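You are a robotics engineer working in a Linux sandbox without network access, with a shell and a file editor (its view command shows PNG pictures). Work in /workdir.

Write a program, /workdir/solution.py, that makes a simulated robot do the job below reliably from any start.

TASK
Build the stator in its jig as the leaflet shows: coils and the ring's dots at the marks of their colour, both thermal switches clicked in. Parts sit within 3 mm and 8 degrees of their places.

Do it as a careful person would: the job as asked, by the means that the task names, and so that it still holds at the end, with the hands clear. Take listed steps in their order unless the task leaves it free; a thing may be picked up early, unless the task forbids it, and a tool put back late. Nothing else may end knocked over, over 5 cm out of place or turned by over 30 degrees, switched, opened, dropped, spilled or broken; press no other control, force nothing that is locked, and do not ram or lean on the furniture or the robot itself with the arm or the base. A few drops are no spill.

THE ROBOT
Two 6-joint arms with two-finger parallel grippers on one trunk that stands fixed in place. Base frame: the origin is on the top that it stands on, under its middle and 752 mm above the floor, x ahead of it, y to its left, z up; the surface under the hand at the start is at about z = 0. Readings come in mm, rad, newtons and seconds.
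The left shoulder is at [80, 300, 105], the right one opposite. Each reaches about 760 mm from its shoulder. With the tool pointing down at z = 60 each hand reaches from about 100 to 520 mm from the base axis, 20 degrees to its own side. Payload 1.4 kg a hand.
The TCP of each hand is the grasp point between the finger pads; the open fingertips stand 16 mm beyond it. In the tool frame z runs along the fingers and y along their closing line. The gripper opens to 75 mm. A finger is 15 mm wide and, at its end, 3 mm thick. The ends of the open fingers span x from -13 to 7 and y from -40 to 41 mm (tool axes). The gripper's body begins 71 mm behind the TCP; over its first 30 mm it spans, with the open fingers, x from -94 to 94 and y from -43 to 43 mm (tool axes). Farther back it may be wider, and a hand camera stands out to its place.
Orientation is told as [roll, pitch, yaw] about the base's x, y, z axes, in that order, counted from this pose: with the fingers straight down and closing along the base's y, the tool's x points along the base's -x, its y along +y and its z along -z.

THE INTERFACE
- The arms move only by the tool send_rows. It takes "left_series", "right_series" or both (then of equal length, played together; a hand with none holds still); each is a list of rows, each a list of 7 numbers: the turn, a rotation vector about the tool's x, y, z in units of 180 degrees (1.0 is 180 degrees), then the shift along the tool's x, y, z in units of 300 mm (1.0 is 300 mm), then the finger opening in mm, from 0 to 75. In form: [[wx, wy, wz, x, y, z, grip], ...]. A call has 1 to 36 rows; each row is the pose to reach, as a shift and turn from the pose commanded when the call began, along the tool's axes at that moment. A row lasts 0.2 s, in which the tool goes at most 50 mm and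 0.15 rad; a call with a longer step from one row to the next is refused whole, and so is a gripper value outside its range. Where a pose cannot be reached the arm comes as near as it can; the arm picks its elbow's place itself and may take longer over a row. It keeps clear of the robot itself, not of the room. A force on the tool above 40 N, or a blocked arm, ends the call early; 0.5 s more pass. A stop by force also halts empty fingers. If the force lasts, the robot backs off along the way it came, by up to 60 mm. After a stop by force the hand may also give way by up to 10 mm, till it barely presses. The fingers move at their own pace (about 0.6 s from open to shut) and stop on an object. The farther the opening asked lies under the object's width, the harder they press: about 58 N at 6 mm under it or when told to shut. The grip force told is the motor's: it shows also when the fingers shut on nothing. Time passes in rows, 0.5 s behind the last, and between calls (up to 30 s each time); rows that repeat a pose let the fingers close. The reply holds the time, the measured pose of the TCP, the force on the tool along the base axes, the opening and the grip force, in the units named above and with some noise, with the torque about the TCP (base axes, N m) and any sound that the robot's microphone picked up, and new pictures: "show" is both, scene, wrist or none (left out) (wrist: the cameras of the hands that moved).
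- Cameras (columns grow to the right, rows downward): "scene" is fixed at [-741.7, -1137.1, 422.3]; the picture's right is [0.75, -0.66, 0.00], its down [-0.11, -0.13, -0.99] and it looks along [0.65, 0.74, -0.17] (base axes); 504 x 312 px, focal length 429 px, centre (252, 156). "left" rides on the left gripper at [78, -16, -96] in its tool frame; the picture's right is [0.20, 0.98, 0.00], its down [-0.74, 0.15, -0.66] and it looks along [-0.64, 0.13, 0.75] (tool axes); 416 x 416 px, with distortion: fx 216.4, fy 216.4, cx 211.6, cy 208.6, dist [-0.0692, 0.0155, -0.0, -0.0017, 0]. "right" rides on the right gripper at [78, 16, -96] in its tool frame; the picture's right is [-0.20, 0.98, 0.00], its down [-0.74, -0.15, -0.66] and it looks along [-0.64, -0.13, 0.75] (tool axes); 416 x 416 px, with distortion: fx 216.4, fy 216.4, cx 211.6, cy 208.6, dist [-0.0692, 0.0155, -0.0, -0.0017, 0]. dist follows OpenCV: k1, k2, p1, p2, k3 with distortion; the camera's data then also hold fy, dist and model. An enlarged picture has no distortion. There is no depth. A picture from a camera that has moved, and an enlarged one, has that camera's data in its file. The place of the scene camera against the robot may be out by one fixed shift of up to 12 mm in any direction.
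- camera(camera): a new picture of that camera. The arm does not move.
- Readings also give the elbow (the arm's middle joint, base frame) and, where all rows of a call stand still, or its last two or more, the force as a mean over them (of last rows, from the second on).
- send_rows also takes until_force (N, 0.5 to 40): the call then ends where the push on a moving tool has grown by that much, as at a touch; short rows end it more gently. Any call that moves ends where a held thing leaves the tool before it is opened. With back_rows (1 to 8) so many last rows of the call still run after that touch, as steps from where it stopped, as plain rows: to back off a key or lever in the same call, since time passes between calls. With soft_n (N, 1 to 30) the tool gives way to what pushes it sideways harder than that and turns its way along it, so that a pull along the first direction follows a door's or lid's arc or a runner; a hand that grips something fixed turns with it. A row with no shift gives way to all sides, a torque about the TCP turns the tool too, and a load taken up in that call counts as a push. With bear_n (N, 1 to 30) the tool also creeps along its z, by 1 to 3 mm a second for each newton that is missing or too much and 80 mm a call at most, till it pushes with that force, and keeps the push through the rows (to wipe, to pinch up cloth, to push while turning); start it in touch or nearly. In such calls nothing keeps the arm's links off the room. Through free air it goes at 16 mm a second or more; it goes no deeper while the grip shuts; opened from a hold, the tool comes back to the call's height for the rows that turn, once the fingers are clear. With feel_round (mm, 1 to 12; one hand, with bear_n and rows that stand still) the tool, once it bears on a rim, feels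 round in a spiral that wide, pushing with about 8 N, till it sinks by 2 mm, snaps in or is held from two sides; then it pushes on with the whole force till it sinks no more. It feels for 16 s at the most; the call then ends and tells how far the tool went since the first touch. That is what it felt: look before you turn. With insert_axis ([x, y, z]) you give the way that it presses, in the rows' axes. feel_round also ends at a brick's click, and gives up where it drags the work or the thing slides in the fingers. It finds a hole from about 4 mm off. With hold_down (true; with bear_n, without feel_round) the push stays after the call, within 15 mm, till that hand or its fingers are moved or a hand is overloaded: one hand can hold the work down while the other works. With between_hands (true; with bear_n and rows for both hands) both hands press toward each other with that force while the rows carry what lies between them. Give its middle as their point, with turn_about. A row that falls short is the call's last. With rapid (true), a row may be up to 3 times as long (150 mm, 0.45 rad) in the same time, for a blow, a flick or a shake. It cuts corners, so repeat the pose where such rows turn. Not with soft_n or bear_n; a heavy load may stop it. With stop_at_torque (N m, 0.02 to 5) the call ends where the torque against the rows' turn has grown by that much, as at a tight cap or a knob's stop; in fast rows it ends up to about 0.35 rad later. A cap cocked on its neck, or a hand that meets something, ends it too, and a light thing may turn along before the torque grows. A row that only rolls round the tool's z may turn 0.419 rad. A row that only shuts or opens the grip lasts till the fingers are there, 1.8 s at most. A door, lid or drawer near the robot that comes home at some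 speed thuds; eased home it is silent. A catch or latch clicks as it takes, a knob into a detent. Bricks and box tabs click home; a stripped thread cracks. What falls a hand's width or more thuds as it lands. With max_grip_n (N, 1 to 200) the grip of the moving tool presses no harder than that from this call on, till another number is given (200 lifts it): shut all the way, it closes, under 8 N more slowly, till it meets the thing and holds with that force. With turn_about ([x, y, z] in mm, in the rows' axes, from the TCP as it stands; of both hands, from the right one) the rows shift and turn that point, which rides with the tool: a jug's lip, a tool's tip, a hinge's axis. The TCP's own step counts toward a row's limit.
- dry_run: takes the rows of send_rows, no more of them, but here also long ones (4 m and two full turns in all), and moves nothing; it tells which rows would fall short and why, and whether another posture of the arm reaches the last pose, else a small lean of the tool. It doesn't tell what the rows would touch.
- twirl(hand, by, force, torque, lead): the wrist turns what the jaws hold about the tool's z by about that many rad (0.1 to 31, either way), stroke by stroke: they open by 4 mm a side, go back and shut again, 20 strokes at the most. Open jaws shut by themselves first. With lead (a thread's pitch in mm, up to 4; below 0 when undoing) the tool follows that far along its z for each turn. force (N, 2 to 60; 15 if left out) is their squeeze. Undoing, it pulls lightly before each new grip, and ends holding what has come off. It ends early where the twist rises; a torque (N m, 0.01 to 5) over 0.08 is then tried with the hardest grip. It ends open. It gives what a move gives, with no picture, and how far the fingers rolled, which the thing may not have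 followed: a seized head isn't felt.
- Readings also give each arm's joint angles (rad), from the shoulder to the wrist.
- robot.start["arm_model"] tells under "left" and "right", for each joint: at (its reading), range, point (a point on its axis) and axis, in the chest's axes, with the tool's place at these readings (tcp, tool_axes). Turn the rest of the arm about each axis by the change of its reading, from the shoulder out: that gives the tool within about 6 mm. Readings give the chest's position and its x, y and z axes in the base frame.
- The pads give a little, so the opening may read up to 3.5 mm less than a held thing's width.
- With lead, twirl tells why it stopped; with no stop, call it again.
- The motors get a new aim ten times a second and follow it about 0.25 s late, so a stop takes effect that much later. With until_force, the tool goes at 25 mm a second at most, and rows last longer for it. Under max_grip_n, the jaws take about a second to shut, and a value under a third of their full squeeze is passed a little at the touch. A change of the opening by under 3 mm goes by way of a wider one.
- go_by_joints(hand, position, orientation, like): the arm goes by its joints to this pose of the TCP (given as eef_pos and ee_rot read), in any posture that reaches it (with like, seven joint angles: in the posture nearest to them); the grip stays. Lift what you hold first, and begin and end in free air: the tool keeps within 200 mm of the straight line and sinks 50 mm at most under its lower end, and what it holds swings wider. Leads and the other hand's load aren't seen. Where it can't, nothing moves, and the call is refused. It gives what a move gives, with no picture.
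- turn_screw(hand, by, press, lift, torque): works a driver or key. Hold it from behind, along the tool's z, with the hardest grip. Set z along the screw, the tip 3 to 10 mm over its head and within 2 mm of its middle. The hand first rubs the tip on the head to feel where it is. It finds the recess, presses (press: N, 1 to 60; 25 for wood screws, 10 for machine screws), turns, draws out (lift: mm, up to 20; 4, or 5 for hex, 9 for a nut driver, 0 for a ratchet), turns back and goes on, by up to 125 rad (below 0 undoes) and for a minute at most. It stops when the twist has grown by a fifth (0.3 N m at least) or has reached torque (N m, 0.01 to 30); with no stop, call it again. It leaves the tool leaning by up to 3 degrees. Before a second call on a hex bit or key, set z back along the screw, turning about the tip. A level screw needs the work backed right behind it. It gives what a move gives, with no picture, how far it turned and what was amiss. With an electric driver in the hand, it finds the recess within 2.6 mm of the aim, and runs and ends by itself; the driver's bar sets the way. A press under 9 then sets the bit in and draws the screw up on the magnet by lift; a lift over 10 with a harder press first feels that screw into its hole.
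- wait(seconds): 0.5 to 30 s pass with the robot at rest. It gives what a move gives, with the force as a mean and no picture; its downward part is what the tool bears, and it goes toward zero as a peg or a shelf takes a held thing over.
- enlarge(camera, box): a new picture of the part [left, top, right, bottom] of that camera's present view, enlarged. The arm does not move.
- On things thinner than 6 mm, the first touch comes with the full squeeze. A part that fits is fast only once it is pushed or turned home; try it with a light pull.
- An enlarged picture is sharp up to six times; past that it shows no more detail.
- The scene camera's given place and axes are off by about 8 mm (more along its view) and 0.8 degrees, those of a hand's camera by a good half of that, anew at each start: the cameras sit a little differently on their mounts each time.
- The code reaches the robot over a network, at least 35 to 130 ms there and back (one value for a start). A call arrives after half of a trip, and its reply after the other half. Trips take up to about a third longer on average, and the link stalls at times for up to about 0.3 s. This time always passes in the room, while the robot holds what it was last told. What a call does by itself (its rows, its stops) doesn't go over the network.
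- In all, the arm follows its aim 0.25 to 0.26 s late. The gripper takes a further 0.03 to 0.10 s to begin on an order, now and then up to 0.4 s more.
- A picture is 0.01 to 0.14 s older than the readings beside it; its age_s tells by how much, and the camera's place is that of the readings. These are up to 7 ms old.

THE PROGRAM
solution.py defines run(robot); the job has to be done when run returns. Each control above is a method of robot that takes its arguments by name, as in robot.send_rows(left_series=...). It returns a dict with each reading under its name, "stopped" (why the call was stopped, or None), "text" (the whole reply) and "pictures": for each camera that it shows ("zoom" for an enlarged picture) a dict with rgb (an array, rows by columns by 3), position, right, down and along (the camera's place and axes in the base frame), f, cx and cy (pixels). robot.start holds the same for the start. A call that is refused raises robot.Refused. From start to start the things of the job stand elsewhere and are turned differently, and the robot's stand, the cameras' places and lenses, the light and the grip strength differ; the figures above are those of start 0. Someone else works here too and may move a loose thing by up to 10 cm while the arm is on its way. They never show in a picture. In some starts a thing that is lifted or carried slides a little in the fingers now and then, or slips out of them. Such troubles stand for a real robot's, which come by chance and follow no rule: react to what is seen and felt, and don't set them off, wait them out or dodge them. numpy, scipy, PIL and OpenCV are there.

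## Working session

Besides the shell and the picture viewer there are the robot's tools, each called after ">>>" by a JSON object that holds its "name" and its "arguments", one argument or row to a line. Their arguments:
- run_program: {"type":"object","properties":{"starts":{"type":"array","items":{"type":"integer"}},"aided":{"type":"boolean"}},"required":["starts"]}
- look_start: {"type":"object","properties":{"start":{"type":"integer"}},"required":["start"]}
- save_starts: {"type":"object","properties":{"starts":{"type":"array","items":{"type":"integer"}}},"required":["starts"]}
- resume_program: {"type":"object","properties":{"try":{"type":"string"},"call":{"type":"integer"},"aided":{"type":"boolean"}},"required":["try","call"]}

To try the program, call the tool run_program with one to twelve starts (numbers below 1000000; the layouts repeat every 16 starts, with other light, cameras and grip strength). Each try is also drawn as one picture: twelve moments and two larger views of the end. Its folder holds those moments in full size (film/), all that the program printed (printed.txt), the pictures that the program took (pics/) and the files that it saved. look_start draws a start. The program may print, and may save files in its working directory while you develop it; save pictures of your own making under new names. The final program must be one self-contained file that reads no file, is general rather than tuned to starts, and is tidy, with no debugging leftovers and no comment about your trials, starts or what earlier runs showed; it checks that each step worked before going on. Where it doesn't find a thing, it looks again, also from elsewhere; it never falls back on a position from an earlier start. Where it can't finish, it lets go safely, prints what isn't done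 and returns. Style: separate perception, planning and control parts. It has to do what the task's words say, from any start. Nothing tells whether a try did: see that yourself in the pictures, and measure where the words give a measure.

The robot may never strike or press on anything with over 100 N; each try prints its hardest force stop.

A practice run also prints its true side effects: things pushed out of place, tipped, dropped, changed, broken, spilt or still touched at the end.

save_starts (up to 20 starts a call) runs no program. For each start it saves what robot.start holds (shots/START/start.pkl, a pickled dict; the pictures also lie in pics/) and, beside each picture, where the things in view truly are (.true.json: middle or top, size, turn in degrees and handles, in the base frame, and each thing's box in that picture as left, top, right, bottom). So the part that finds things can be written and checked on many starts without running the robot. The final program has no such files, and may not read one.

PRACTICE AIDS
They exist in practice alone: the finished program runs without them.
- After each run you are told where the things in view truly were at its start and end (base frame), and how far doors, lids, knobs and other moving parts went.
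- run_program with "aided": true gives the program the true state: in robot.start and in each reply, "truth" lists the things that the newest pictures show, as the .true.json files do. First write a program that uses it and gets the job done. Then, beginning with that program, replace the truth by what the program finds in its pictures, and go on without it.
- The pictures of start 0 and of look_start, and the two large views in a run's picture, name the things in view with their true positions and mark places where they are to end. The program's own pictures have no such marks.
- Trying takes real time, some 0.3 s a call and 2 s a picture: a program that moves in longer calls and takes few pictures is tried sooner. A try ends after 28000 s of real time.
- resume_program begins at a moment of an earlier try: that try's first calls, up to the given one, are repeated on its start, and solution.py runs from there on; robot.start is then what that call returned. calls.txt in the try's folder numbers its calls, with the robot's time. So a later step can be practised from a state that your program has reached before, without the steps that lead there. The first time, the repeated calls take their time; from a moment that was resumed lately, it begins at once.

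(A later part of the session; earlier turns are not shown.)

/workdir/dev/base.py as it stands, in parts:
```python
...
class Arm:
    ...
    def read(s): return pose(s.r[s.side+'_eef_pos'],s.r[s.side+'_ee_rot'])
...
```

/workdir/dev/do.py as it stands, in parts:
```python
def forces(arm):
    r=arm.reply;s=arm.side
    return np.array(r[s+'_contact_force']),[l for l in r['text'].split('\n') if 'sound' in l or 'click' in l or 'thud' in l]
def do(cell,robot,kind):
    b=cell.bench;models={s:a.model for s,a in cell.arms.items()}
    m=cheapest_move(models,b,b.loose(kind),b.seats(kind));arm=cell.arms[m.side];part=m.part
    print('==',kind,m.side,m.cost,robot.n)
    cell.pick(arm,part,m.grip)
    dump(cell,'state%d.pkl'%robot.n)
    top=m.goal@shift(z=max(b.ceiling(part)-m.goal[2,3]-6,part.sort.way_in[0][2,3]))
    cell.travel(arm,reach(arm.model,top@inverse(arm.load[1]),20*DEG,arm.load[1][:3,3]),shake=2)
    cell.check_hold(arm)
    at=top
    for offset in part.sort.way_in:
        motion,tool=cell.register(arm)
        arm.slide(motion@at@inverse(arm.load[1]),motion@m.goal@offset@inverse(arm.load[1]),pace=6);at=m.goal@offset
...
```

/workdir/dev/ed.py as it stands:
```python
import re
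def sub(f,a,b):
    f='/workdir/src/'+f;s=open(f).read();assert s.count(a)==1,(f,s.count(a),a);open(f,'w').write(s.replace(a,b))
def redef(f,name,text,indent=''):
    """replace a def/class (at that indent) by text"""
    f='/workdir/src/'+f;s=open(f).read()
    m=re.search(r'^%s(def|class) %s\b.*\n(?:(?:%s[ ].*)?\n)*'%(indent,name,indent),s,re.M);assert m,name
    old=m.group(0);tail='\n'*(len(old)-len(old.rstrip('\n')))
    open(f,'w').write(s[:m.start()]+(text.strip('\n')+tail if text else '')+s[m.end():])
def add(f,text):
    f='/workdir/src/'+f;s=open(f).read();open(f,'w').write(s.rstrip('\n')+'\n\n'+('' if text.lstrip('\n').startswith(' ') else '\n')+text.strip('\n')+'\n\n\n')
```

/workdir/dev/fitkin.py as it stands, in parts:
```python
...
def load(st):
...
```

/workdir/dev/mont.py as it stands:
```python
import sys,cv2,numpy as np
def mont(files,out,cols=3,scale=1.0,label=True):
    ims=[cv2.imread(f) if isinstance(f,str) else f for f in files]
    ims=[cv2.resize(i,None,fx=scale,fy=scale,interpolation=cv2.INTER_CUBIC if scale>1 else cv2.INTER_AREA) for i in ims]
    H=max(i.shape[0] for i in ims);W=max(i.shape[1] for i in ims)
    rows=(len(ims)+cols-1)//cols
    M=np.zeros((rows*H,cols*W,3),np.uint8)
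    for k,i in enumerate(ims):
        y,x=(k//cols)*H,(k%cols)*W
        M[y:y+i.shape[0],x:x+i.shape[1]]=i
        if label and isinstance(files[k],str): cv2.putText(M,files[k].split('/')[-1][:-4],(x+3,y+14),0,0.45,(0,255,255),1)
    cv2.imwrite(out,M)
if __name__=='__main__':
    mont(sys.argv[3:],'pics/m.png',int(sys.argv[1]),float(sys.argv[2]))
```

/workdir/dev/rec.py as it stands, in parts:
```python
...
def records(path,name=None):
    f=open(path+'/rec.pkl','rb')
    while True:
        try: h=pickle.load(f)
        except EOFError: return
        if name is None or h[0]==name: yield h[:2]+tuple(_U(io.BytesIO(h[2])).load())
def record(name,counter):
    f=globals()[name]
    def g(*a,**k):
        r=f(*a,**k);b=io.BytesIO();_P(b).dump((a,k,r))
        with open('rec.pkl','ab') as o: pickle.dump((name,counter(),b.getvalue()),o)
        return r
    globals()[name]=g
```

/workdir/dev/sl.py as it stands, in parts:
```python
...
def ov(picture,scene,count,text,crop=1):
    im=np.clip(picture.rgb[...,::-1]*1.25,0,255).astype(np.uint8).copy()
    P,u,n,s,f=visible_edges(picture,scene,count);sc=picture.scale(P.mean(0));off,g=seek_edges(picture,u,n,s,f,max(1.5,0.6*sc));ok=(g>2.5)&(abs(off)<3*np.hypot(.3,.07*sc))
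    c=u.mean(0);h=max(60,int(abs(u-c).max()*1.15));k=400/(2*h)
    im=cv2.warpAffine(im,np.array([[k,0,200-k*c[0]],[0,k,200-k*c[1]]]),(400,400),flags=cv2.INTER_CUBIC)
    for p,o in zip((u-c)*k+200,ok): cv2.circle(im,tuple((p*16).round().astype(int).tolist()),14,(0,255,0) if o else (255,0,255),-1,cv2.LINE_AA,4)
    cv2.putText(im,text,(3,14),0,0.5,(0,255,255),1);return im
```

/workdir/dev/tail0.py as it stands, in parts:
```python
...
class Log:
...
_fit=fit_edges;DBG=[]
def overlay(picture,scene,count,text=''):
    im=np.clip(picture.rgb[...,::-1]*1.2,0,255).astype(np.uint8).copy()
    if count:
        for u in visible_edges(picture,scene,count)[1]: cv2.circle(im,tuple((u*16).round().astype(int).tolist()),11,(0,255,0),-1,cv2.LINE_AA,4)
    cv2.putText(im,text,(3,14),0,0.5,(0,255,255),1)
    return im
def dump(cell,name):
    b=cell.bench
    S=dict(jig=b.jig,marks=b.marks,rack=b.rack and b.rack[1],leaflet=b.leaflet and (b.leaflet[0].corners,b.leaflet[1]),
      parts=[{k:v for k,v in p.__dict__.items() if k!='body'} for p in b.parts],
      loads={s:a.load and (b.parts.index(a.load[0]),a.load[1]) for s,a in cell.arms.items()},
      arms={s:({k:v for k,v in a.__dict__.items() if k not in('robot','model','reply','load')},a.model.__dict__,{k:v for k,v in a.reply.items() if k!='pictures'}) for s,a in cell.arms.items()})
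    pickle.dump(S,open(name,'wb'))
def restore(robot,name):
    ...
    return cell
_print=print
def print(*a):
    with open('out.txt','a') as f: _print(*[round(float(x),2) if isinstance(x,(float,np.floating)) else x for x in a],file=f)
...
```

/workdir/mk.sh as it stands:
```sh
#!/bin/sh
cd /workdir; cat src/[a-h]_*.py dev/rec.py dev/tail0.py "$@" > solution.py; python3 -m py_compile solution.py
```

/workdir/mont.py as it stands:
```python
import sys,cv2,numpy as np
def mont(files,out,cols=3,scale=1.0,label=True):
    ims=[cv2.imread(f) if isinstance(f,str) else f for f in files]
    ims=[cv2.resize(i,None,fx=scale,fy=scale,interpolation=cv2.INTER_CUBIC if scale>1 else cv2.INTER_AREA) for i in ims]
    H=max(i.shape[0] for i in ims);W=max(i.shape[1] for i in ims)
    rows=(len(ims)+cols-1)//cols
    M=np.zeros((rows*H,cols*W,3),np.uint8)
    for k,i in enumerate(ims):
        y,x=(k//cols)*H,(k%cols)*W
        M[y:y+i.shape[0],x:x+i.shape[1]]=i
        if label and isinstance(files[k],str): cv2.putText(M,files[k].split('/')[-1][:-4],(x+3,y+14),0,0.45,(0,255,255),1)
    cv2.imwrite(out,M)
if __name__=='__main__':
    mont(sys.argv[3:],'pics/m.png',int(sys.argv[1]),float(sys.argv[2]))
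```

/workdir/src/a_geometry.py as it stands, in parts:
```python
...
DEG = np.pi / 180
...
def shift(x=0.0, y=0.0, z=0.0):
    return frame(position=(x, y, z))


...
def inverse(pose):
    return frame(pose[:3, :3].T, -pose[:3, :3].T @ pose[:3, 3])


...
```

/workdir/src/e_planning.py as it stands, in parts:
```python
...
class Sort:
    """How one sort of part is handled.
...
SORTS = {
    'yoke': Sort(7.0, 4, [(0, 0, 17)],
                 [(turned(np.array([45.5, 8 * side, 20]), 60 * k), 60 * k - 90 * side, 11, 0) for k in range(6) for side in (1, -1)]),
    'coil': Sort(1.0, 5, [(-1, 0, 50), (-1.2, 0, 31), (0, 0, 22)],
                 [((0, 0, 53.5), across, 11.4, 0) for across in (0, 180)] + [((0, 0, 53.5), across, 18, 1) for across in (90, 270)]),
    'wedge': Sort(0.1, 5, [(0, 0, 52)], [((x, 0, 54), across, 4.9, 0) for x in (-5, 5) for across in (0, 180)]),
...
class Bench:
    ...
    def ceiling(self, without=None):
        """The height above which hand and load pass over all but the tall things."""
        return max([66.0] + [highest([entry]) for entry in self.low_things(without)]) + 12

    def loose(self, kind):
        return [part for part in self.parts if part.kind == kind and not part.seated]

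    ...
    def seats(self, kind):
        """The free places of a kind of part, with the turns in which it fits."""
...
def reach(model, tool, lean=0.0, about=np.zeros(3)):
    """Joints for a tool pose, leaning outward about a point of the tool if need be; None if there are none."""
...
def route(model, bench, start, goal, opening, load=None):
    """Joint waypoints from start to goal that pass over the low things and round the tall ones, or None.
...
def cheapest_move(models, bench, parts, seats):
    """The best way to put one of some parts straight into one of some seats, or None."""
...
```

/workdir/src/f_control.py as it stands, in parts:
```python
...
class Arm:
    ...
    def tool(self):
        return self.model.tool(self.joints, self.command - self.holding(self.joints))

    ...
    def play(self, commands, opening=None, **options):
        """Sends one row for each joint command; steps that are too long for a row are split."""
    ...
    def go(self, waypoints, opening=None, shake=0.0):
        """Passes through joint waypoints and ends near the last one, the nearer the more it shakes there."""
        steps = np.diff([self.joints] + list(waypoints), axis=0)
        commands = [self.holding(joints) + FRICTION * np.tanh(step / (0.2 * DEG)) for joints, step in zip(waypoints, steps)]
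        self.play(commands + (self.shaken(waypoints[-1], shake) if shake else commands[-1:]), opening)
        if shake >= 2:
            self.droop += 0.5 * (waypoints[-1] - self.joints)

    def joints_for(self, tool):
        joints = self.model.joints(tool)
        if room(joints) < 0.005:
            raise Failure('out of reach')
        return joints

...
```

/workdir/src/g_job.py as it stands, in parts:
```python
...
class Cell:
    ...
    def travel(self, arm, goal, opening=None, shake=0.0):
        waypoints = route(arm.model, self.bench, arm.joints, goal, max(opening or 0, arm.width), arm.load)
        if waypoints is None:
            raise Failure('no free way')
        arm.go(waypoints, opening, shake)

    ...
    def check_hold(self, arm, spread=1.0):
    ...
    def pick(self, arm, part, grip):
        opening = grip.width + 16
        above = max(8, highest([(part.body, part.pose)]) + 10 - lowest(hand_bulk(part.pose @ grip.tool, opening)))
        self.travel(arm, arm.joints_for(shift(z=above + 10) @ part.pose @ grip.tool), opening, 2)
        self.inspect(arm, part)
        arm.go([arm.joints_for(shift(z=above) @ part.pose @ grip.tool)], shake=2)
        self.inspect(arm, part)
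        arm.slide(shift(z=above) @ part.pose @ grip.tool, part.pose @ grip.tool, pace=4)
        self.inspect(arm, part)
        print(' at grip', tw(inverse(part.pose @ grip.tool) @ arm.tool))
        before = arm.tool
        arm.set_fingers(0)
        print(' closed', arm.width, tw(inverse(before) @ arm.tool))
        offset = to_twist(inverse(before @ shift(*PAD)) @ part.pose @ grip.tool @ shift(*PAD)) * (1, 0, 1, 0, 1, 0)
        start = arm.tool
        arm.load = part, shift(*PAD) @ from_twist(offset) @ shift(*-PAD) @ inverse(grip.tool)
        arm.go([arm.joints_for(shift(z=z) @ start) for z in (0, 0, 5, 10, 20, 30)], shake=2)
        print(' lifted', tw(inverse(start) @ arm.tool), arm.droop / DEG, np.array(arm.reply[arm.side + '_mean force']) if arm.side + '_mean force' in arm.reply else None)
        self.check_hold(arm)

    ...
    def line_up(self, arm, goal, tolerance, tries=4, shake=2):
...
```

```bash
cd /workdir && cat >> dev/sl.py <<'EOF'
exec(open('/workdir/dev/tail0.py').read().replace('def overlay','def overlay_').replace('_print=print\ndef print','def _unused'))
EOF
cat > /tmp/t.py <<'EOF'
exec(open('/workdir/dev/sl.py').read())
cell=restore(None,'/workdir/runs/013_start0/state104.pkl');b=cell.bench;models={s:a.model for s,a in cell.arms.items()}
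m=cheapest_move(models,b,b.loose('yoke'),b.seats('yoke'))
cell=restore(None,'/workdir/runs/015_start0/state113.pkl');b=cell.bench;arm=cell.arms['left'];part=arm.load[0]
top=m.goal@shift(z=max(b.ceiling(part)-m.goal[2,3]-6,17))
goal=reach(arm.model,top@inverse(arm.load[1]),20*DEG,arm.load[1][:3,3])
for q in [arm.joints]+route(arm.model,b,arm.joints,goal,11,arm.load): print(q/DEG,arm.model.tool(q)[:3,3],(arm.model.tool(q)@arm.load[1])[:3,3])
EOF
python3 /tmp/t.py
```

```text
[ 8.66 18.8  97.72 67.45 90.77 63.43] [376.27 202.73  60.81] [417.61 182.63  32.  ]
[ 8.65 17.88 93.16 72.9  90.76 63.41] [376.34 202.69  85.84] [417.69 182.59  57.05]
[ 8.64 17.5  88.54 77.89 90.75 63.4 ] [376.41 202.66 108.32] [417.76 182.55  79.55]
[34.18 25.39 77.61 80.22 90.38 32.76] [326.49  74.9  107.4 ] [332.88  29.09  79.06]
[34.19 25.38 79.2  78.65 90.39 32.77] [326.45  74.96 100.4 ] [332.83  29.16  72.04]
```

```bash
cd /workdir && cat > dev/x4.py <<'EOF'
def run(robot):
    robot=Log(robot);robot.n=113;cell=restore(robot,'/workdir/runs/015_start0/state113.pkl')
    arm=cell.arms['left'];start=arm.tool
    arm.go(list(np.linspace(arm.joints,arm.joints_for(shift(0,0,-15)@start),5)))
    for g in (55,50,45,40,35,30,25):
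        try: arm.play([arm.command]*10,max_grip_n=g)
        except Failure as e: print(e,arm.reply['text']);return
        print(g,arm.tool[:3,3],arm.width,arm.reply['left_finger_force'],forces(arm));cell.check_hold(arm,3)
EOF
./mk.sh dev/do.py dev/x4.py
```

```text
(no output)
```

>>> {"name": "resume_program", "arguments": {
  "try": "runs/015_start0",
  "call": 113
}}

```text
start 0: the program ran to its end; ended at 187 s after 15 calls; force stops 0; side effects: ss yoke is still touched; picture: runs/017_start0/film.png
truly, at the start (base frame, mm): stator yoke middle [411.0, 198.0, 14.0], turned -94.0 degrees; red coil middle [177.0, 90.0, 32.0], turned 35.0 degrees; slot wedge middle [400.0, -130.0, 33.0], turned 0.0 degrees; yellow coil middle [402.0, 425.0, 32.0], turned 76.0 degrees; slot wedge middle [400.0, -166.0, 33.0], turned 0.0 degrees; blue coil middle [204.0, 248.0, 32.0], turned 138.0 degrees; slot wedge middle [400.0, -202.0, 33.0], turned 0.0 degrees; red coil middle [397.0, 333.0, 32.0], turned -31.0 degrees; slot wedge middle [400.0, -238.0, 33.0], turned 0.0 degrees; yellow coil middle [280.0, 263.0, 32.0], turned -1.0 degrees; slot wedge middle [400.0, -274.0, 33.0], turned 0.0 degrees; blue coil middle [330.0, 326.0, 32.0], turned 78.0 degrees; slot wedge middle [400.0, -310.0, 33.0], turned 0.0 degrees; link ring middle [188.0, -112.0, 12.0], turned -120.0 degrees; thermal switch middle [293.0, -284.0, 12.0], turned 45.0 degrees; wire spool middle [700.0, -420.0, 50.0], turned -82.0 degrees
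truly, at the end (base frame, mm): stator yoke middle [408.0, 196.0, 32.0], turned -94.0 degrees; red coil middle [177.0, 90.0, 32.0], turned 35.0 degrees; slot wedge middle [400.0, -130.0, 33.0], turned 0.0 degrees; yellow coil middle [402.0, 425.0, 32.0], turned 76.0 degrees; slot wedge middle [400.0, -166.0, 33.0], turned 0.0 degrees; blue coil middle [204.0, 248.0, 32.0], turned 138.0 degrees; slot wedge middle [400.0, -202.0, 33.0], turned 0.0 degrees; red coil middle [397.0, 333.0, 32.0], turned -31.0 degrees; slot wedge middle [400.0, -238.0, 33.0], turned 0.0 degrees; yellow coil middle [280.0, 263.0, 32.0], turned -1.0 degrees; slot wedge middle [400.0, -274.0, 33.0], turned 0.0 degrees; blue coil middle [330.0, 326.0, 32.0], turned 78.0 degrees; slot wedge middle [400.0, -310.0, 33.0], turned 0.0 degrees; link ring middle [188.0, -112.0, 12.0], turned -120.0 degrees; thermal switch middle [288.0, -163.0, 12.0], turned -88.0 degrees; thermal switch middle [293.0, -284.0, 12.0], turned 45.0 degrees
```

```bash
cd /workdir && cat runs/017_start0/out.txt | cut -c1-300 | sed 's/  */ /g'
```

```text
55 [376.62 202.45 49.51] 10.7 57.7 (array([ 0.8, -0.4, -5.1]), [])
 hold 0.91 [-0.4 -0.01 0.92 -0.07 -0.16 0.01] width 10.7
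50 [376.46 202.6 49.3 ] 10.7 57.5 (array([ 0.6, -0.4, -3.9]), [])
 hold 0.91 [-0.01 -0.01 -0.02 -0.01 -0.01 -0.01] width 10.7
45 [376.09 202.17 49.17] 10.7 58.3 (array([ 0.2, -0.5, -5.7]), [])
 hold 0.9 [-0.05 -0. 0.05 0.01 0.01 0. ] width 10.7
40 [376.07 202.81 48.87] 10.8 35.2 (array([ 0.3, -0.3, -5. ]), [])
 hold 0.9 [-0.01 0.01 0.02 -0.08 0.02 -0.05] width 10.8
35 [375.97 202.81 48.67] 10.8 34.9 (array([-0.3, 0.3, -5.1]), [])
 hold 0.91 [ 0.02 -0.01 -0.02 -0.02 -0.01 -0.01] width 10.8
30 [375.89 203.03 48.34] 10.8 29.0 (array([-0.4, -0.7, -5.1]), [])
 hold 0.91 [ 0.01 0.01 -0. -0.04 0.01 -0.02] width 10.8
25 [375.77 202.88 48.24] 10.8 29.2 (array([ 0.1, -0.2, -4.5]), [])
 hold 0.92 [ 0.02 -0.01 -0.01 -0.02 -0.01 -0.02] width 10.8
```

```bash
cd /workdir && python3 - <<'EOF'
exec(open('/workdir/dev/ed.py').read())
sub('e_planning.py',"Sort(7.0, 4","Sort(6.0, 4")
s=open('dev/do.py').read()
s=s.replace("def do(cell,robot,kind):","def do(cell,robot,kind,m=None):").replace("    m=cheapest_move(models,b,b.loose(kind),b.seats(kind));arm=cell.arms[m.side];part=m.part\n","    held=m;m=m or cheapest_move(models,b,b.loose(kind),b.seats(kind));arm=cell.arms[m.side];part=arm.load[0] if held else m.part\n").replace("    cell.pick(arm,part,m.grip)","    if not held: cell.pick(arm,part,m.grip)")
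open('dev/do.py','w').write(s)
EOF
cat > dev/x4.py <<'EOF'
def run(robot):
    robot=Log(robot);robot.n=113
    record('fit_edges',lambda:robot.n)
    cell=restore(None,'/workdir/runs/013_start0/state104.pkl');b=cell.bench;models={s:a.model for s,a in cell.arms.items()}
    m=cheapest_move(models,b,b.loose('yoke'),b.seats('yoke'))
    cell=restore(robot,'/workdir/runs/015_start0/state113.pkl')
    arm=cell.arms['left'];start=arm.tool
    for d in ((0,0,45),(-40,-100,50)): arm.go(list(np.linspace(arm.joints,arm.joints_for(shift(*d)@start),8)))
    do(cell,robot,'yoke',m);do(cell,robot,'red')
EOF
./mk.sh dev/do.py dev/x4.py
```

```text
(no output)
```

>>> {"name": "resume_program", "arguments": {
  "try": "runs/015_start0",
  "call": 113
}}

```text
start 0: the program ran to its end; ended at 342 s after 79 calls; force stops 0; side effects: none; picture: runs/018_start0/film.png
truly, at the start (base frame, mm): stator yoke middle [411.0, 198.0, 14.0], turned -94.0 degrees; red coil middle [177.0, 90.0, 32.0], turned 35.0 degrees; slot wedge middle [400.0, -130.0, 33.0], turned 0.0 degrees; yellow coil middle [402.0, 425.0, 32.0], turned 76.0 degrees; slot wedge middle [400.0, -166.0, 33.0], turned 0.0 degrees; blue coil middle [204.0, 248.0, 32.0], turned 138.0 degrees; slot wedge middle [400.0, -202.0, 33.0], turned 0.0 degrees; red coil middle [397.0, 333.0, 32.0], turned -31.0 degrees; slot wedge middle [400.0, -238.0, 33.0], turned 0.0 degrees; yellow coil middle [280.0, 263.0, 32.0], turned -1.0 degrees; slot wedge middle [400.0, -274.0, 33.0], turned 0.0 degrees; blue coil middle [330.0, 326.0, 32.0], turned 78.0 degrees; slot wedge middle [400.0, -310.0, 33.0], turned 0.0 degrees; link ring middle [188.0, -112.0, 12.0], turned -120.0 degrees; thermal switch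 middle [293.0, -284.0, 12.0], turned 45.0 degrees; wire spool middle [700.0, -420.0, 50.0], turned -82.0 degrees
truly, at the end (base frame, mm): stator yoke middle [330.0, 41.0, 31.0], turned -150.0 degrees; red coil middle [211.0, 111.0, 13.0], turned -148.0 degrees; slot wedge middle [400.0, -130.0, 33.0], turned 0.0 degrees; yellow coil middle [402.0, 425.0, 32.0], turned 76.0 degrees; slot wedge middle [400.0, -166.0, 33.0], turned 0.0 degrees; blue coil middle [204.0, 248.0, 32.0], turned 138.0 degrees; slot wedge middle [400.0, -202.0, 33.0], turned 0.0 degrees; red coil middle [397.0, 333.0, 32.0], turned -31.0 degrees; slot wedge middle [400.0, -238.0, 33.0], turned 0.0 degrees; yellow coil middle [280.0, 263.0, 32.0], turned -1.0 degrees; slot wedge middle [400.0, -274.0, 33.0], turned 0.0 degrees; blue coil middle [330.0, 326.0, 32.0], turned 78.0 degrees; slot wedge middle [400.0, -310.0, 33.0], turned 0.0 degrees; link ring middle [188.0, -112.0, 12.0], turned -120.0 degrees; thermal switch middle [288.0, -163.0, 12.0], turned -88.0 degrees; thermal switch middle [293.0, -284.0, 12.0], turned 45.0 degrees
```

```bash
cd /workdir && cat runs/018_start0/out.txt | cut -c1-300 | sed 's/  */ /g'
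```

```text
== yoke left 0.6 115
 hold 0.95 [-0.46 -0. 0.94 -0.11 -0.19 0.02] width 10.7
 register 1.0 [-0.46 0.61 0.5 0.17 0.06 0.1 ]
 register 1.0 [-1.18 1.01 0.57 0.22 0.04 0.01]
 error [-1.09 0.65 0.72 0.01 -0.01 0.21]
 register 1.0 [ 0.2 -0.03 0.23 0.28 0.03 0.27]
 error [-1.59 -0.39 -1.64 0.18 0.26 -0.06]
 register 1.0 [-0.8 0.59 0.38 0.2 0.05 0.07]
 error [ 0.13 2.04 -0.97 0.04 0.22 0.36]
 register 1.0 [-0.29 0.15 0.26 0.24 0.04 0.16]
 error [-1.2 0.38 -2.46 0.23 0.54 0.07]
 register 1.0 [ 0.06 -0.09 0.31 0.25 0.06 0.21]
 error [-0.1 1.09 -1.4 0.14 0.3 0.12]
slid [-0.38 -1.32 1.85 -0.12 -0.24 -0.14] (array([ 0.7, -0.7, -5.1]), [])
pushed [-0.28 0.87 -1.21 0.56 0.14 -0.18] (array([0.3, 0. , 3.6]), [])
 hold 0.93 [ 0.02 0. -0.04 0.23 -0.1 -0.12] width 10.7
 register 1.0 [-0.13 -0.38 -0.16 -0.06 -0.05 -0.02]
seen [-0.42 0.75 -0.22 0.08 0.07 0.14]
 register 0.81 [ 0.73 0.25 -0.63 0.12 0.24 0.24]
seated 0.95 [-0.17 0.11 0.18 0.23 0.2 -0.13]
== red left 1.57 137
 inspect 0.55 [ 1.98 3.94 -4.92 0.41 -0.14 2.13]
 inspect 0.58 [-0.35 0.03 0.6 0.13 0.44 -0.23]
 inspect 0.61 [ 0.23 -0.1 0.85 -0.01 0.31 -0.36]
 at grip [-1.46 -0.04 -0.37 0.03 -0.07 -0.45]
 closed 0.0 [-1.63 -0.84 0.16 0.1 -0.11 0.27]
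 lifted [ -6.85 0.61 -30.91 -0.34 -0.11 0. ] [-0.13 0.07 0.03 -0.05 -0.06 -0.2 ] None
 hold 0.03 [ 0.41 0.81 -0.4 -0.67 0.28 0.18] width 0.0
 hold 0.12 [ 0.78 1.15 2.69 -1.12 -4.73 0.36] width 0.0
 register 0.74 [ 0.18 -0.32 -0.93 -0.03 0.46 0.21]
 register 0.71 [ 0.45 0.15 -0.57 0.09 0.48 0.21]
 error [ 0.6 -1.81 0.72 -0.21 0.1 0.2 ]
 register 0.74 [ 1.24 -0.83 -0.85 0.08 0.46 0.4 ]
 error [ 0.6 -0.99 -0.31 -0. -0.09 -0.14]
 register 0.74 [ 0.97 -0.76 -0.85 0.09 0.48 0.33]
 error [ 2.43 -1.64 -0.88 0.09 -0.13 0.24]
 register 0.71 [ 1.33 -0.65 -0.79 0.12 0.44 0.35]
 error [ 1.52 -2.45 0.19 0.08 -0.02 0.25]
 register 0.74 [ 1.24 -0.99 -0.65 0.08 0.5 0.38]
 error [ 1.96 -0.6 0.61 0.27 0.06 0.05]
 register 0.74 [ 0.96 -0.65 -0.62 0.08 0.5 0.33]
 register 0.7 [ 0.84 -0.57 -0.59 0.07 0.4 0.38]
 error [ 1.87 -0.87 -0.82 0.21 0.17 0.13]
 register 0.69 [ 0.62 -0.4 -0.4 0.05 0.4 0.26]
 error [ 2.05 -2.68 1.02 -0.23 0.14 0.31]
 register 0.71 [ 0.66 -0.31 -0.7 0.08 0.39 0.34]
 error [ 0.94 -1.44 1. -0.02 0.07 0.14]
 register 0.7 [ 0.67 -0.39 -0.58 0.07 0.4 0.3 ]
 error [ 1.97 -0.58 0.58 0.02 -0.06 0.08]
 register 0.71 [ 0.57 -0.01 -0.59 0.1 0.39 0.32]
 error [ 1.78 -1.83 0.14 0.08 0.02 0.11]
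 register 0.7 [ 0.55 -0.01 -0.6 0.08 0.4 0.32]
 register 0.67 [ 0.97 -0.58 -0.52 0.1 0.32 0.28]
 error [ 0.46 -0.92 -0.75 0.16 0.07 0.25]
 register 0.68 [ 0.95 -0.57 -0.26 0.09 0.32 0.37]
 error [ 0.04 -1.26 2.39 -0.08 0.34 0.03]
 register 0.66 [ 1.17 -0.7 -0.65 0.11 0.3 0.34]
 error [-0.19 -1.36 1.54 0. 0.31 0.07]
 register 0.67 [ 1.12 -0.95 -0.58 0.06 0.29 0.38]
 error [ 2.63 -0.86 -0.37 0.11 -0.02 0.11]
 register 0.68 [ 0.15 0.09 -0.69 0.07 0.26 0.16]
 error [ 1.85 -2.32 -0.41 -0.01 0.08 0.25]
slid [ 0.7 0.06 0.37 -0.17 0.14 -0.03] (array([-0.3, 0. , -0.5]), [])
pushed [ -0.91 0.97 -12.26 1.01 -0.13 -0.08] (array([-0.6, -0.1, 0.4]), [])
 hold 0.15 [ 3.78 1.5 -5.6 0.01 6.68 0.28] width 0.0
 register 0.68 [ 0.85 -0.56 -0.52 0.07 0.18 0.3 ]
seen [ 9.13 -0.83 -6.65 1.09 -6.55 -0.77]
 register 0.65 [ 1.03 -0.21 -0.63 0.13 0.32 0.42]
seated 0.06 [-0.29 -0.49 -1.91 0. 0.03 0.37]
```

```bash
cd /workdir && cat > dev/show.py <<'EOF'
exec(open('/workdir/dev/sl.py').read())
run=sys.argv[1];calls=eval(sys.argv[2]);cols=int(sys.argv[3]) if len(sys.argv)>3 else 3;ims=[]
for name,n,a,k,r in records('/workdir/runs/'+run,'fit_edges'):
    if n in calls:
        picture,origin,movers,others=a[0][0]
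        try: ims.append(ov(picture,[(b,origin@r[0]@p) for b,p in movers]+others,len(movers),'%d %.2f'%(n,r[2])))
        except Exception as e: ims.append(np.clip(picture.rgb[:400,:400,::-1],0,255).astype(np.uint8))
mont(ims[:12],'/workdir/pics/m.png',cols,float(sys.argv[4]) if len(sys.argv)>4 else 1)
EOF
python3 dev/show.py 018_start0 "range(135,148)"
```

```text
(no output)
```

View /workdir/pics/m.png

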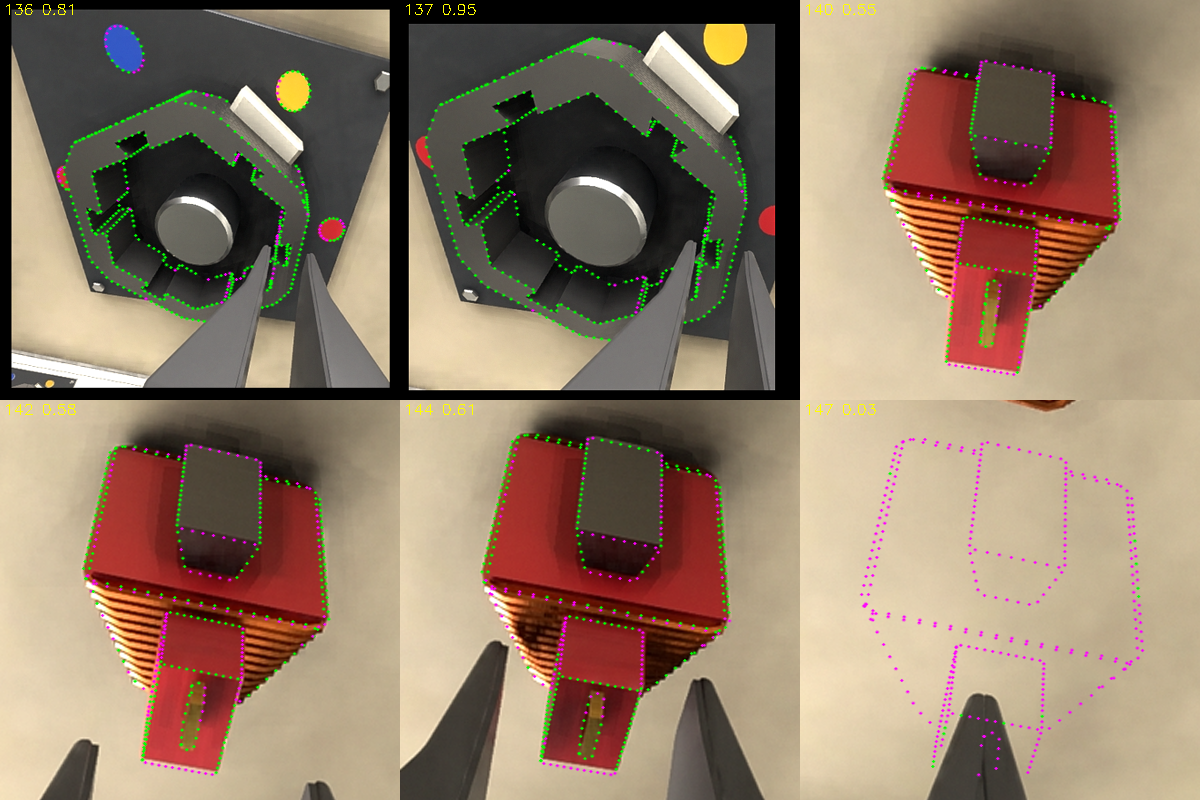

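```bash
cd /workdir && python3 - <<'EOF'
exec(open('/workdir/dev/ed.py').read())
sub('e_planning.py',"[((0, 0, 53.5), across, 11.4, 0) for across in (0, 180)] + [((0, 0, 53.5), across, 18, 1)","[((0, 0, 56.5), across, 11.4, 0) for across in (0, 180)] + [((0, 0, 56.5), across, 18, 1)")
sub('g_job.py',"opening = grip.width + 16","opening = grip.width + 12")
EOF
cat > dev/x4.py <<'EOF'
def run(robot):
    robot=Log(robot);robot.n=137
    record('fit_edges',lambda:robot.n)
    cell=restore(robot,'/workdir/runs/018_start0/state137.pkl')
    b=cell.bench;models={s:a.model for s,a in cell.arms.items()};kind='red'
    m=cheapest_move(models,b,b.loose(kind),b.seats(kind));arm=cell.arms[m.side];part=m.part
    cell.pick(arm,part,m.grip)
    if arm.width<5: return
    top=m.goal@shift(z=50)
    cell.travel(arm,reach(arm.model,top@inverse(arm.load[1]),20*DEG,arm.load[1][:3,3]),shake=2)
    cell.check_hold(arm)
    motion=cell.line_up(arm,m.goal@shift(-1,0,40),0.3,tries=6,shake=2)
    dump(cell,'state%d.pkl'%robot.n);pickle.dump(m.goal,open('goal.pkl','wb'))
EOF
./mk.sh dev/do.py dev/x4.py
```

```text
(no output)
```

>>> {"name": "resume_program", "arguments": {
  "try": "runs/018_start0",
  "call": 137
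}}

```text
start 0: the program ran to its end; ended at 282 s after 25 calls; force stops 0; side effects: ss coil is still touched; picture: runs/019_start0/film.png
truly, at the start (base frame, mm): stator yoke middle [411.0, 198.0, 14.0], turned -94.0 degrees; red coil middle [177.0, 90.0, 32.0], turned 35.0 degrees; slot wedge middle [400.0, -130.0, 33.0], turned 0.0 degrees; yellow coil middle [402.0, 425.0, 32.0], turned 76.0 degrees; slot wedge middle [400.0, -166.0, 33.0], turned 0.0 degrees; blue coil middle [204.0, 248.0, 32.0], turned 138.0 degrees; slot wedge middle [400.0, -202.0, 33.0], turned 0.0 degrees; red coil middle [397.0, 333.0, 32.0], turned -31.0 degrees; slot wedge middle [400.0, -238.0, 33.0], turned 0.0 degrees; yellow coil middle [280.0, 263.0, 32.0], turned -1.0 degrees; slot wedge middle [400.0, -274.0, 33.0], turned 0.0 degrees; blue coil middle [330.0, 326.0, 32.0], turned 78.0 degrees; slot wedge middle [400.0, -310.0, 33.0], turned 0.0 degrees; link ring middle [188.0, -112.0, 12.0], turned -120.0 degrees; thermal switch middle [293.0, -284.0, 12.0], turned 45.0 degrees; wire spool middle [700.0, -420.0, 50.0], turned -82.0 degrees
truly, at the end (base frame, mm): stator yoke middle [330.0, 41.0, 31.0], turned -150.0 degrees; red coil middle [331.0, 71.0, 88.0], turned 89.0 degrees; slot wedge middle [400.0, -130.0, 33.0], turned 0.0 degrees; yellow coil middle [402.0, 425.0, 32.0], turned 76.0 degrees; slot wedge middle [400.0, -166.0, 33.0], turned 0.0 degrees; blue coil middle [204.0, 248.0, 32.0], turned 138.0 degrees; slot wedge middle [400.0, -202.0, 33.0], turned 0.0 degrees; red coil middle [397.0, 333.0, 32.0], turned -31.0 degrees; slot wedge middle [400.0, -238.0, 33.0], turned 0.0 degrees; yellow coil middle [280.0,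 263.0, 32.0], turned -1.0 degrees; slot wedge middle [400.0, -274.0, 33.0], turned 0.0 degrees; blue coil middle [330.0, 326.0, 32.0], turned 78.0 degrees; slot wedge middle [400.0, -310.0, 33.0], turned 0.0 degrees; link ring middle [188.0, -112.0, 12.0], turned -120.0 degrees; thermal switch middle [288.0, -163.0, 12.0], turned -88.0 degrees; thermal switch middle [293.0, -284.0, 12.0], turned 45.0 degrees
```

```bash
cd /workdir && cat runs/019_start0/out.txt | cut -c1-300 | sed 's/  */ /g'; ls runs/019_start0; python3 dev/show.py 019_start0 "range(143,156)"
```

```text
 inspect 0.56 [ 2.2 3.76 -4.96 0.32 -0.08 2.37]
 inspect 0.6 [-0.58 0.13 0.95 0.17 0.48 -0.61]
 inspect 0.62 [-1.31 0.34 0.49 0.04 0.23 -0.47]
 at grip [-0.16 0.45 0.66 -0.04 0.27 -0.28]
 closed 11.5 [ 0.24 -0.27 -0.12 0.1 -0. -0.14]
 lifted [ -7.26 0.39 -28.35 0.29 0.1 0. ] [-0.19 -0.03 -0.09 -0.01 0.02 -0.34] None
 hold 0.6 [-0.3 0.24 1.05 1.02 0.35 0.02] width 11.5
 hold 0.51 [ 0.54 -0.13 -1.43 -0.77 0.66 -0.95] width 11.5
 register 0.73 [ 0.34 -0.46 -0.75 0.06 0.48 0.29]
 error [ 1.9 -0.61 11.56 -0.36 -1.16 0.8 ]
 register 0.74 [ 0.46 -0.74 -0.81 0.08 0.41 0.36]
 error [ 0.53 -1.42 -1.4 0.13 0.19 -0.15]
 register 0.72 [ 0.84 -0.89 -0.56 0.08 0.43 0.44]
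 error [ 0.71 -0.73 -0.36 0.26 -0.04 0.09]
 register 0.72 [ 0.25 -0.51 -0.72 0.07 0.45 0.25]
 error [ 0.98 -0.23 -0.51 0.02 -0.19 -0.14]
 register 0.74 [ 0.76 -0.91 -0.52 0.06 0.44 0.43]
 error [ 0.23 -1.07 0.15 0.18 -0.04 -0.04]
 register 0.71 [ 0.81 -0.96 -0.48 0.08 0.45 0.43]
 error [ 1.01 -0.16 0.89 0.04 0.09 -0.03]
 register 0.71 [ 0.06 -0.39 -0.66 0.08 0.44 0.34]
 error [-0.92 -1.12 -0.63 -0.1 0.2 0.22]
calls.txt
film
film.png
goal.pkl
out.txt
pics
printed.txt
rec.pkl
solution.py
state162.pkl
```

View /workdir/pics/m.png

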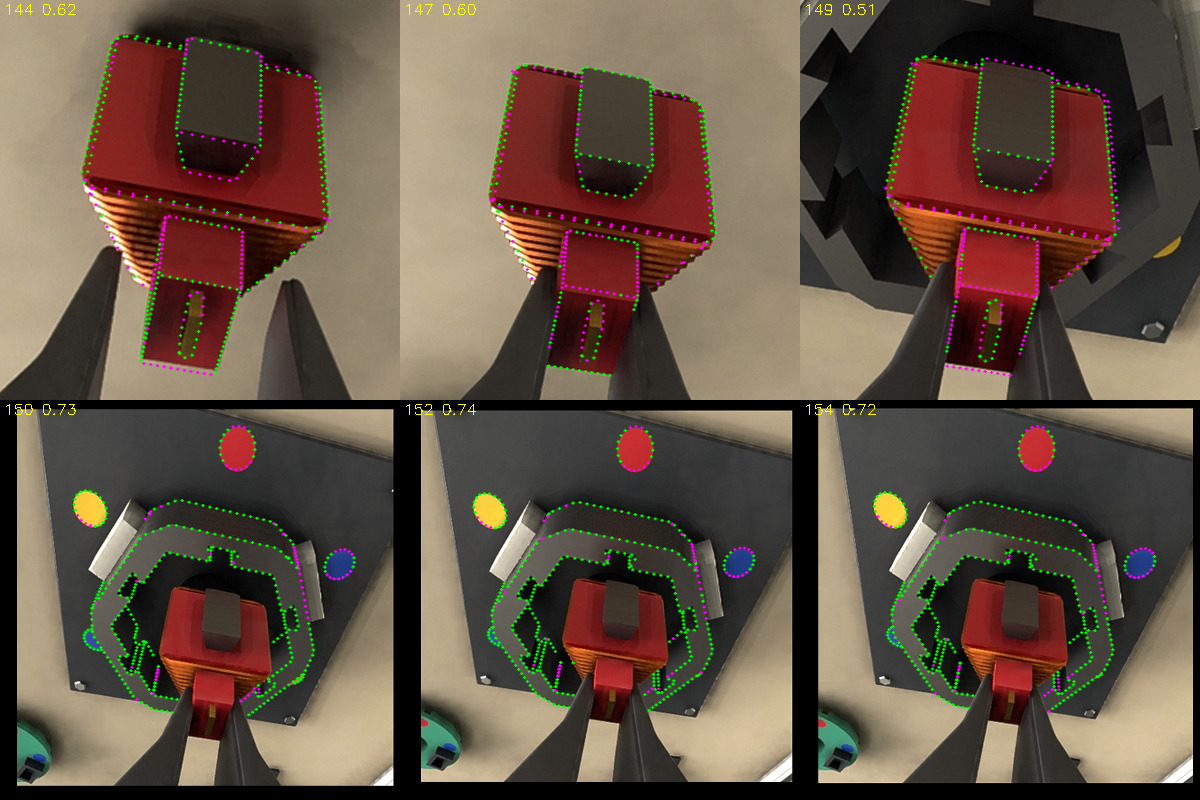

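```bash
cd /workdir && cat dev/pfit.py dev/models.py | head -90; cat > /tmp/t.py <<'EOF'
exec(open('/workdir/dev/sl.py').read())
ims=[]
for name,n,a,k,r in records('/workdir/runs/019_start0','fit_edges'):
    if n in (147,149): ims.append(np.clip(a[0][0][0].rgb[...,::-1]*1.5,0,255).astype(np.uint8));print(ims[-1].shape,a[0][0][0].f)
mont(ims,'/workdir/pics/m.png',2,1.6)
EOF
python3 /tmp/t.py
```

```text
exec(open('/workdir/dev/lib.py').read());exec(open('/workdir/dev/eng.py').read());exec(open('/workdir/dev/models.py').read())
from mont import mont
import sys
Z=pickle.load(open('dev/Z.pkl','rb'));C0=pickle.load(open('dev/C0.pkl','rb'))
G=T_(rot([0,0,1],np.radians(-1.7)),[0,0,0]);G[:3,3]=[0,-50,0]-G[:3,:3]@[0,-50,0]
P=lambda x,y,a:G@T_(rot([0,0,1],np.radians(a)),[x,y,1.4])
def pfit(shots,make,p,T,fixed=(),Rs=(20,12,8,5,4,3,3,2,2,2),floor=1.4,show=4,scale=1,gain=1.3,sig=(.4,.4,.4,.002,.002,.002),free_after=3):
    p=dict(p);p0=dict(p);vs=[View(z[0]) for z in shots];Cs=[z[1]['C'] for z in shots];keys=[k for k in p if k not in fixed];nk=len(keys)
    X=np.zeros((len(vs),6));sig=np.array(sig)
    for it,R in enumerate(Rs):
        B=Body(make(p));dP=[]
        for k in keys: q=dict(p);q[k]+=0.01;dP.append((B.samples(np.vstack([s[0] for s in make(q)]))[0]-B.P)/0.01)
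        dP=np.array(dP).reshape(nk,len(B.P),3);A=[];b=[];W=[];n=nk+6+6*len(vs)
        for i,(v,C) in enumerate(zip(vs,Cs)):
            Ti=T@se3(X[i]);E=edges(v,C,[(B,Ti)],0,floor);off,g=search(v,E,R);Pm=B.P[E['I']];M=inv(C)@Ti
            gr=np.stack([((v.px(app(M,Pm+d*0.01))-E['u'])*E['n']).sum(1)/0.01 for d in np.eye(3)],1)
            Jt=np.c_[gr,np.cross(Pm,gr)];a=np.zeros((len(Pm),n));a[:,:nk]=np.einsum('knc,nc->nk',dP[:,E['I']],gr);a[:,nk:nk+6]=Jt;a[:,nk+6+6*i:nk+12+6*i]=Jt
            A.append(a);b.append(off);W.append(np.minimum(g/15,1))
        A=np.vstack(A);b=np.concatenate(b);W=np.concatenate(W);x=np.zeros(n)
        pr=np.r_[np.full(nk,1/(0.01 if it<free_after else 2)),[.01,.01,1/1.,100,100,.1],np.tile(1/sig,len(vs))]*3;x0=np.r_[[p[k]-p0[k] for k in keys],0,0,T[2,3]-(floor if make is not jig else T[2,3]),0,0,0,X.ravel()]
        for c in (R/2,R/3,R/4,R/5,R/5):
            w=W/(1+((b-A@x)/c)**2);H=(A*w[:,None]).T@A+np.diag(pr**2);x=np.linalg.solve(H,(A*w[:,None]).T@b-pr**2*x0)
        for k,d in zip(keys,x): p[k]+=d
        T=T@se3(x[nk:nk+6]);X+=x[nk+6:].reshape(-1,6)
    sd=np.sqrt(np.diag(np.linalg.inv(H)))*0.6
    print('res',np.median(abs(b-A@x)[W>0.5]).round(2),'pose',log3(inv(G)@T)*[1,1,1,57.3,57.3,57.3]);print(' '.join(f'{k}={p[k]:.2f}({s:.2f})' for k,s in zip(keys,sd)))
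    B=Body(make(p))
    return p,[draw(v,C,[(B,T@se3(x))],[0],floor,scale,gain) for v,C,x in list(zip(vs,Cs,X))[:show]]
if __name__=='__main__':
    ims=[]
    ims+=pfit(Z['coil'],coil,PC,P(280,263,-1)@se3(np.array([-3,0,0,0,0,0])),show=8)[1][1:7:2][:3]
    ims+=pfit(Z['yoke'],yoke,PY,P(411,198,-94),fixed=['h'],gain=1.8)[1][:1]
    ims+=pfit(Z['ring'],ring,PR,P(188,-112,-120),fixed=['H'])[1][1:2]
    ims+=pfit(Z['jig'],jig,PJ,C0['jig'],Rs=(5,5,5,4,4,3,3,2,2),free_after=1)[1][1:2]
    ims+=pfit(Z['switch'],switch,PS,P(293,-284,45),Rs=(40,30,20,10,6,4,3,3))[1][:1]
    ims+=pfit(Z['wedge'],rack,PK,P(400,-220,0),fixed=['wh'])[1][1:2]
    mont(ims,'pics/m.png',4,1)
DOTS=['red','yellow','blue']*2
def jig(p):
    S=[(box(-p['px'],p['px'],-p['py'],p['py'],-p['pt'],0),'plate',4)]
    for k in range(6):
        S.append((turned(prism(circle(7.5,24,72),0,0.05),60*k),DOTS[k],2))
        S.append((turned(box(p['r0'],p['r1'],-p['rw'],p['rw'],0,p['rh']),60*k+30),'iron',2))
    for k in (60,180,300):
        c=p['bc'];S.append((turned(np.vstack([box(p['b0'],p['b1'],-p['bw'],p['bw'],0,p['bh']-c),box(p['b0']+p['bx'],p['b1']-p['bx'],-p['bw']+p['bx'],p['bw']-p['bx'],p['bh'],p['bh'])[:4]]),k),'white',2))
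    S.append((np.vstack([prism(circle(p['mr'],32),0,p['mh']-p['mc']),prism(circle(p['mr']-p['mx'],32),p['mh'],p['mh'])[:32]]),'steel',3))
    return S
PJ=dict(px=82,py=82,pt=8,r0=44.5,r1=51,rw=4.5,rh=7,b0=51.7,b1=60,bw=16,bh=20,bc=2,bx=2,mr=17.5,mh=38,mc=2,mx=2)
def yoke(p):
    S=[];t=np.tan(np.pi/6);a,A,h=p['a'],p['A'],p['h'];yc=(p['c']-A*np.cos(np.pi/6))*2
    for k in range(6):
        for s in (1,-1):
            S.append((turned(prism([(a,s*p['w0']),(p['d'],s*p['w1']),(p['d'],s*p['d']*t),(a,s*a*t)],0,h),60*k),'iron',2))
        S.append((turned(prism([(p['d'],-p['d']*t),(p['c']*np.cos(np.pi/6),-p['c']/2),(A,-yc),(A,yc),(p['c']*np.cos(np.pi/6),p['c']/2),(p['d'],p['d']*t)],0,h),60*k),'iron',2))
    return S
PY=dict(a=40,A=51,h=28,c=55,d=46,w0=4.2,w1=6.4)
def coil(p,col='yellow'):
    tz=lambda x0,y0,x1,y1,z0,z1:prism([(x0,-y0),(x1,-y1),(x1,y1),(x0,y0)],z0,z1)
    r=p['rr']
    W=np.vstack([tz(p['c0'],p['cy0'],p['c1'],p['cy1'],r,p['ch']-r),tz(p['c0'],p['cy0']-r,p['c1'],p['cy1']-r,0,p['ch'])])
    return [(W,'copper',1.5),(box(p['c1'],p['f1'],-p['fw'],p['fw'],p['fz0'],p['fz1']),col,1.5),
      (tz(p['f1'],p['dw0'],p['d1'],p['dw1'],p['z0'],p['z1']),'iron',1.2),(tz(p['s0'],p['sw0'],p['c0'],p['sw1'],p['sz0'],p['sz1']),'iron',1.5),
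      (box(-p['tl'],p['tl'],-p['tw'],p['tw'],p['ch'],p['th']),col,1),(box(p['b0'],p['b1'],-p['bw'],p['bw'],p['th'],63),'brass',1)]
PC=dict(rr=2,c0=-6.5,cy0=9,c1=10,cy1=19.5,ch=44,f1=10.6,fw=18,fz0=1.5,fz1=42.5,dw0=3.5,d1=16,dw1=5.8,z0=8,z1=36,s0=-10,sw0=8,sw1=9,sz0=8,sz1=36,tl=8.5,tw=6,th=57,b0=-1.5,b1=6,bw=0.9)
def ring(p):
    S=[];o=circle(p['R'],48);i=circle(p['r'],48)
    for k in range(48): S.append((prism([i[k],o[k],o[k-1],i[k-1]],p['z0'],p['h']),'green',3))
    for k in range(6): S.append((turned(prism(circle(p['dr'],20,p['dR']),p['h'],p['h']+0.05),60*k),DOTS[k],1.5))
    for k in (90,270):
        x,a,b,c,d,h,H=p['sx'],p['ix'],p['iy'],p['ox'],p['oy'],p['h'],p['H']
        for B in (box(x-c,x-a,-d,d,h,H),box(x+a,x+c,-d,d,h,H),box(x-a,x+a,b,d,h,H),box(x-a,x+a,-d,-b,h,H)): S.append((turned(B,k),'black',1.5))
    return S
PR=dict(R=41,r=14,z0=7,h=14,dr=5,dR=33,sx=28.5,ix=4.5,iy=8.6,ox=7.5,oy=11.6,H=24)
def switch(p): return [(box(-p['a'],p['a'],-p['b'],p['b'],0,p['m']),'tin',1),(box(-p['c'],p['c'],-p['d'],p['d'],p['m'],p['h']),'orange',1)]
PS=dict(a=8,b=4,c=8,d=4,m=12,h=24)
def rack(p):
    S=[(box(-p['a'],p['a'],-p['b'],p['b'],0,p['t']),'plate',3),(box(-p['c'],p['c'],-p['d'],p['d'],p['t'],p['h']),'plate',3)]
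    for k in range(6): S.append((box(-p['wa'],p['wa'],-90+36*k-p['wb'],-90+36*k+p['wb'],4,p['wh']),'white',1.5))
    return S
PK=dict(a=22,b=125,t=4,c=17,d=105,h=20,wa=12,wb=2.5,wh=62)
(416, 416, 3) 638.6
(416, 416, 3) 643.4
```

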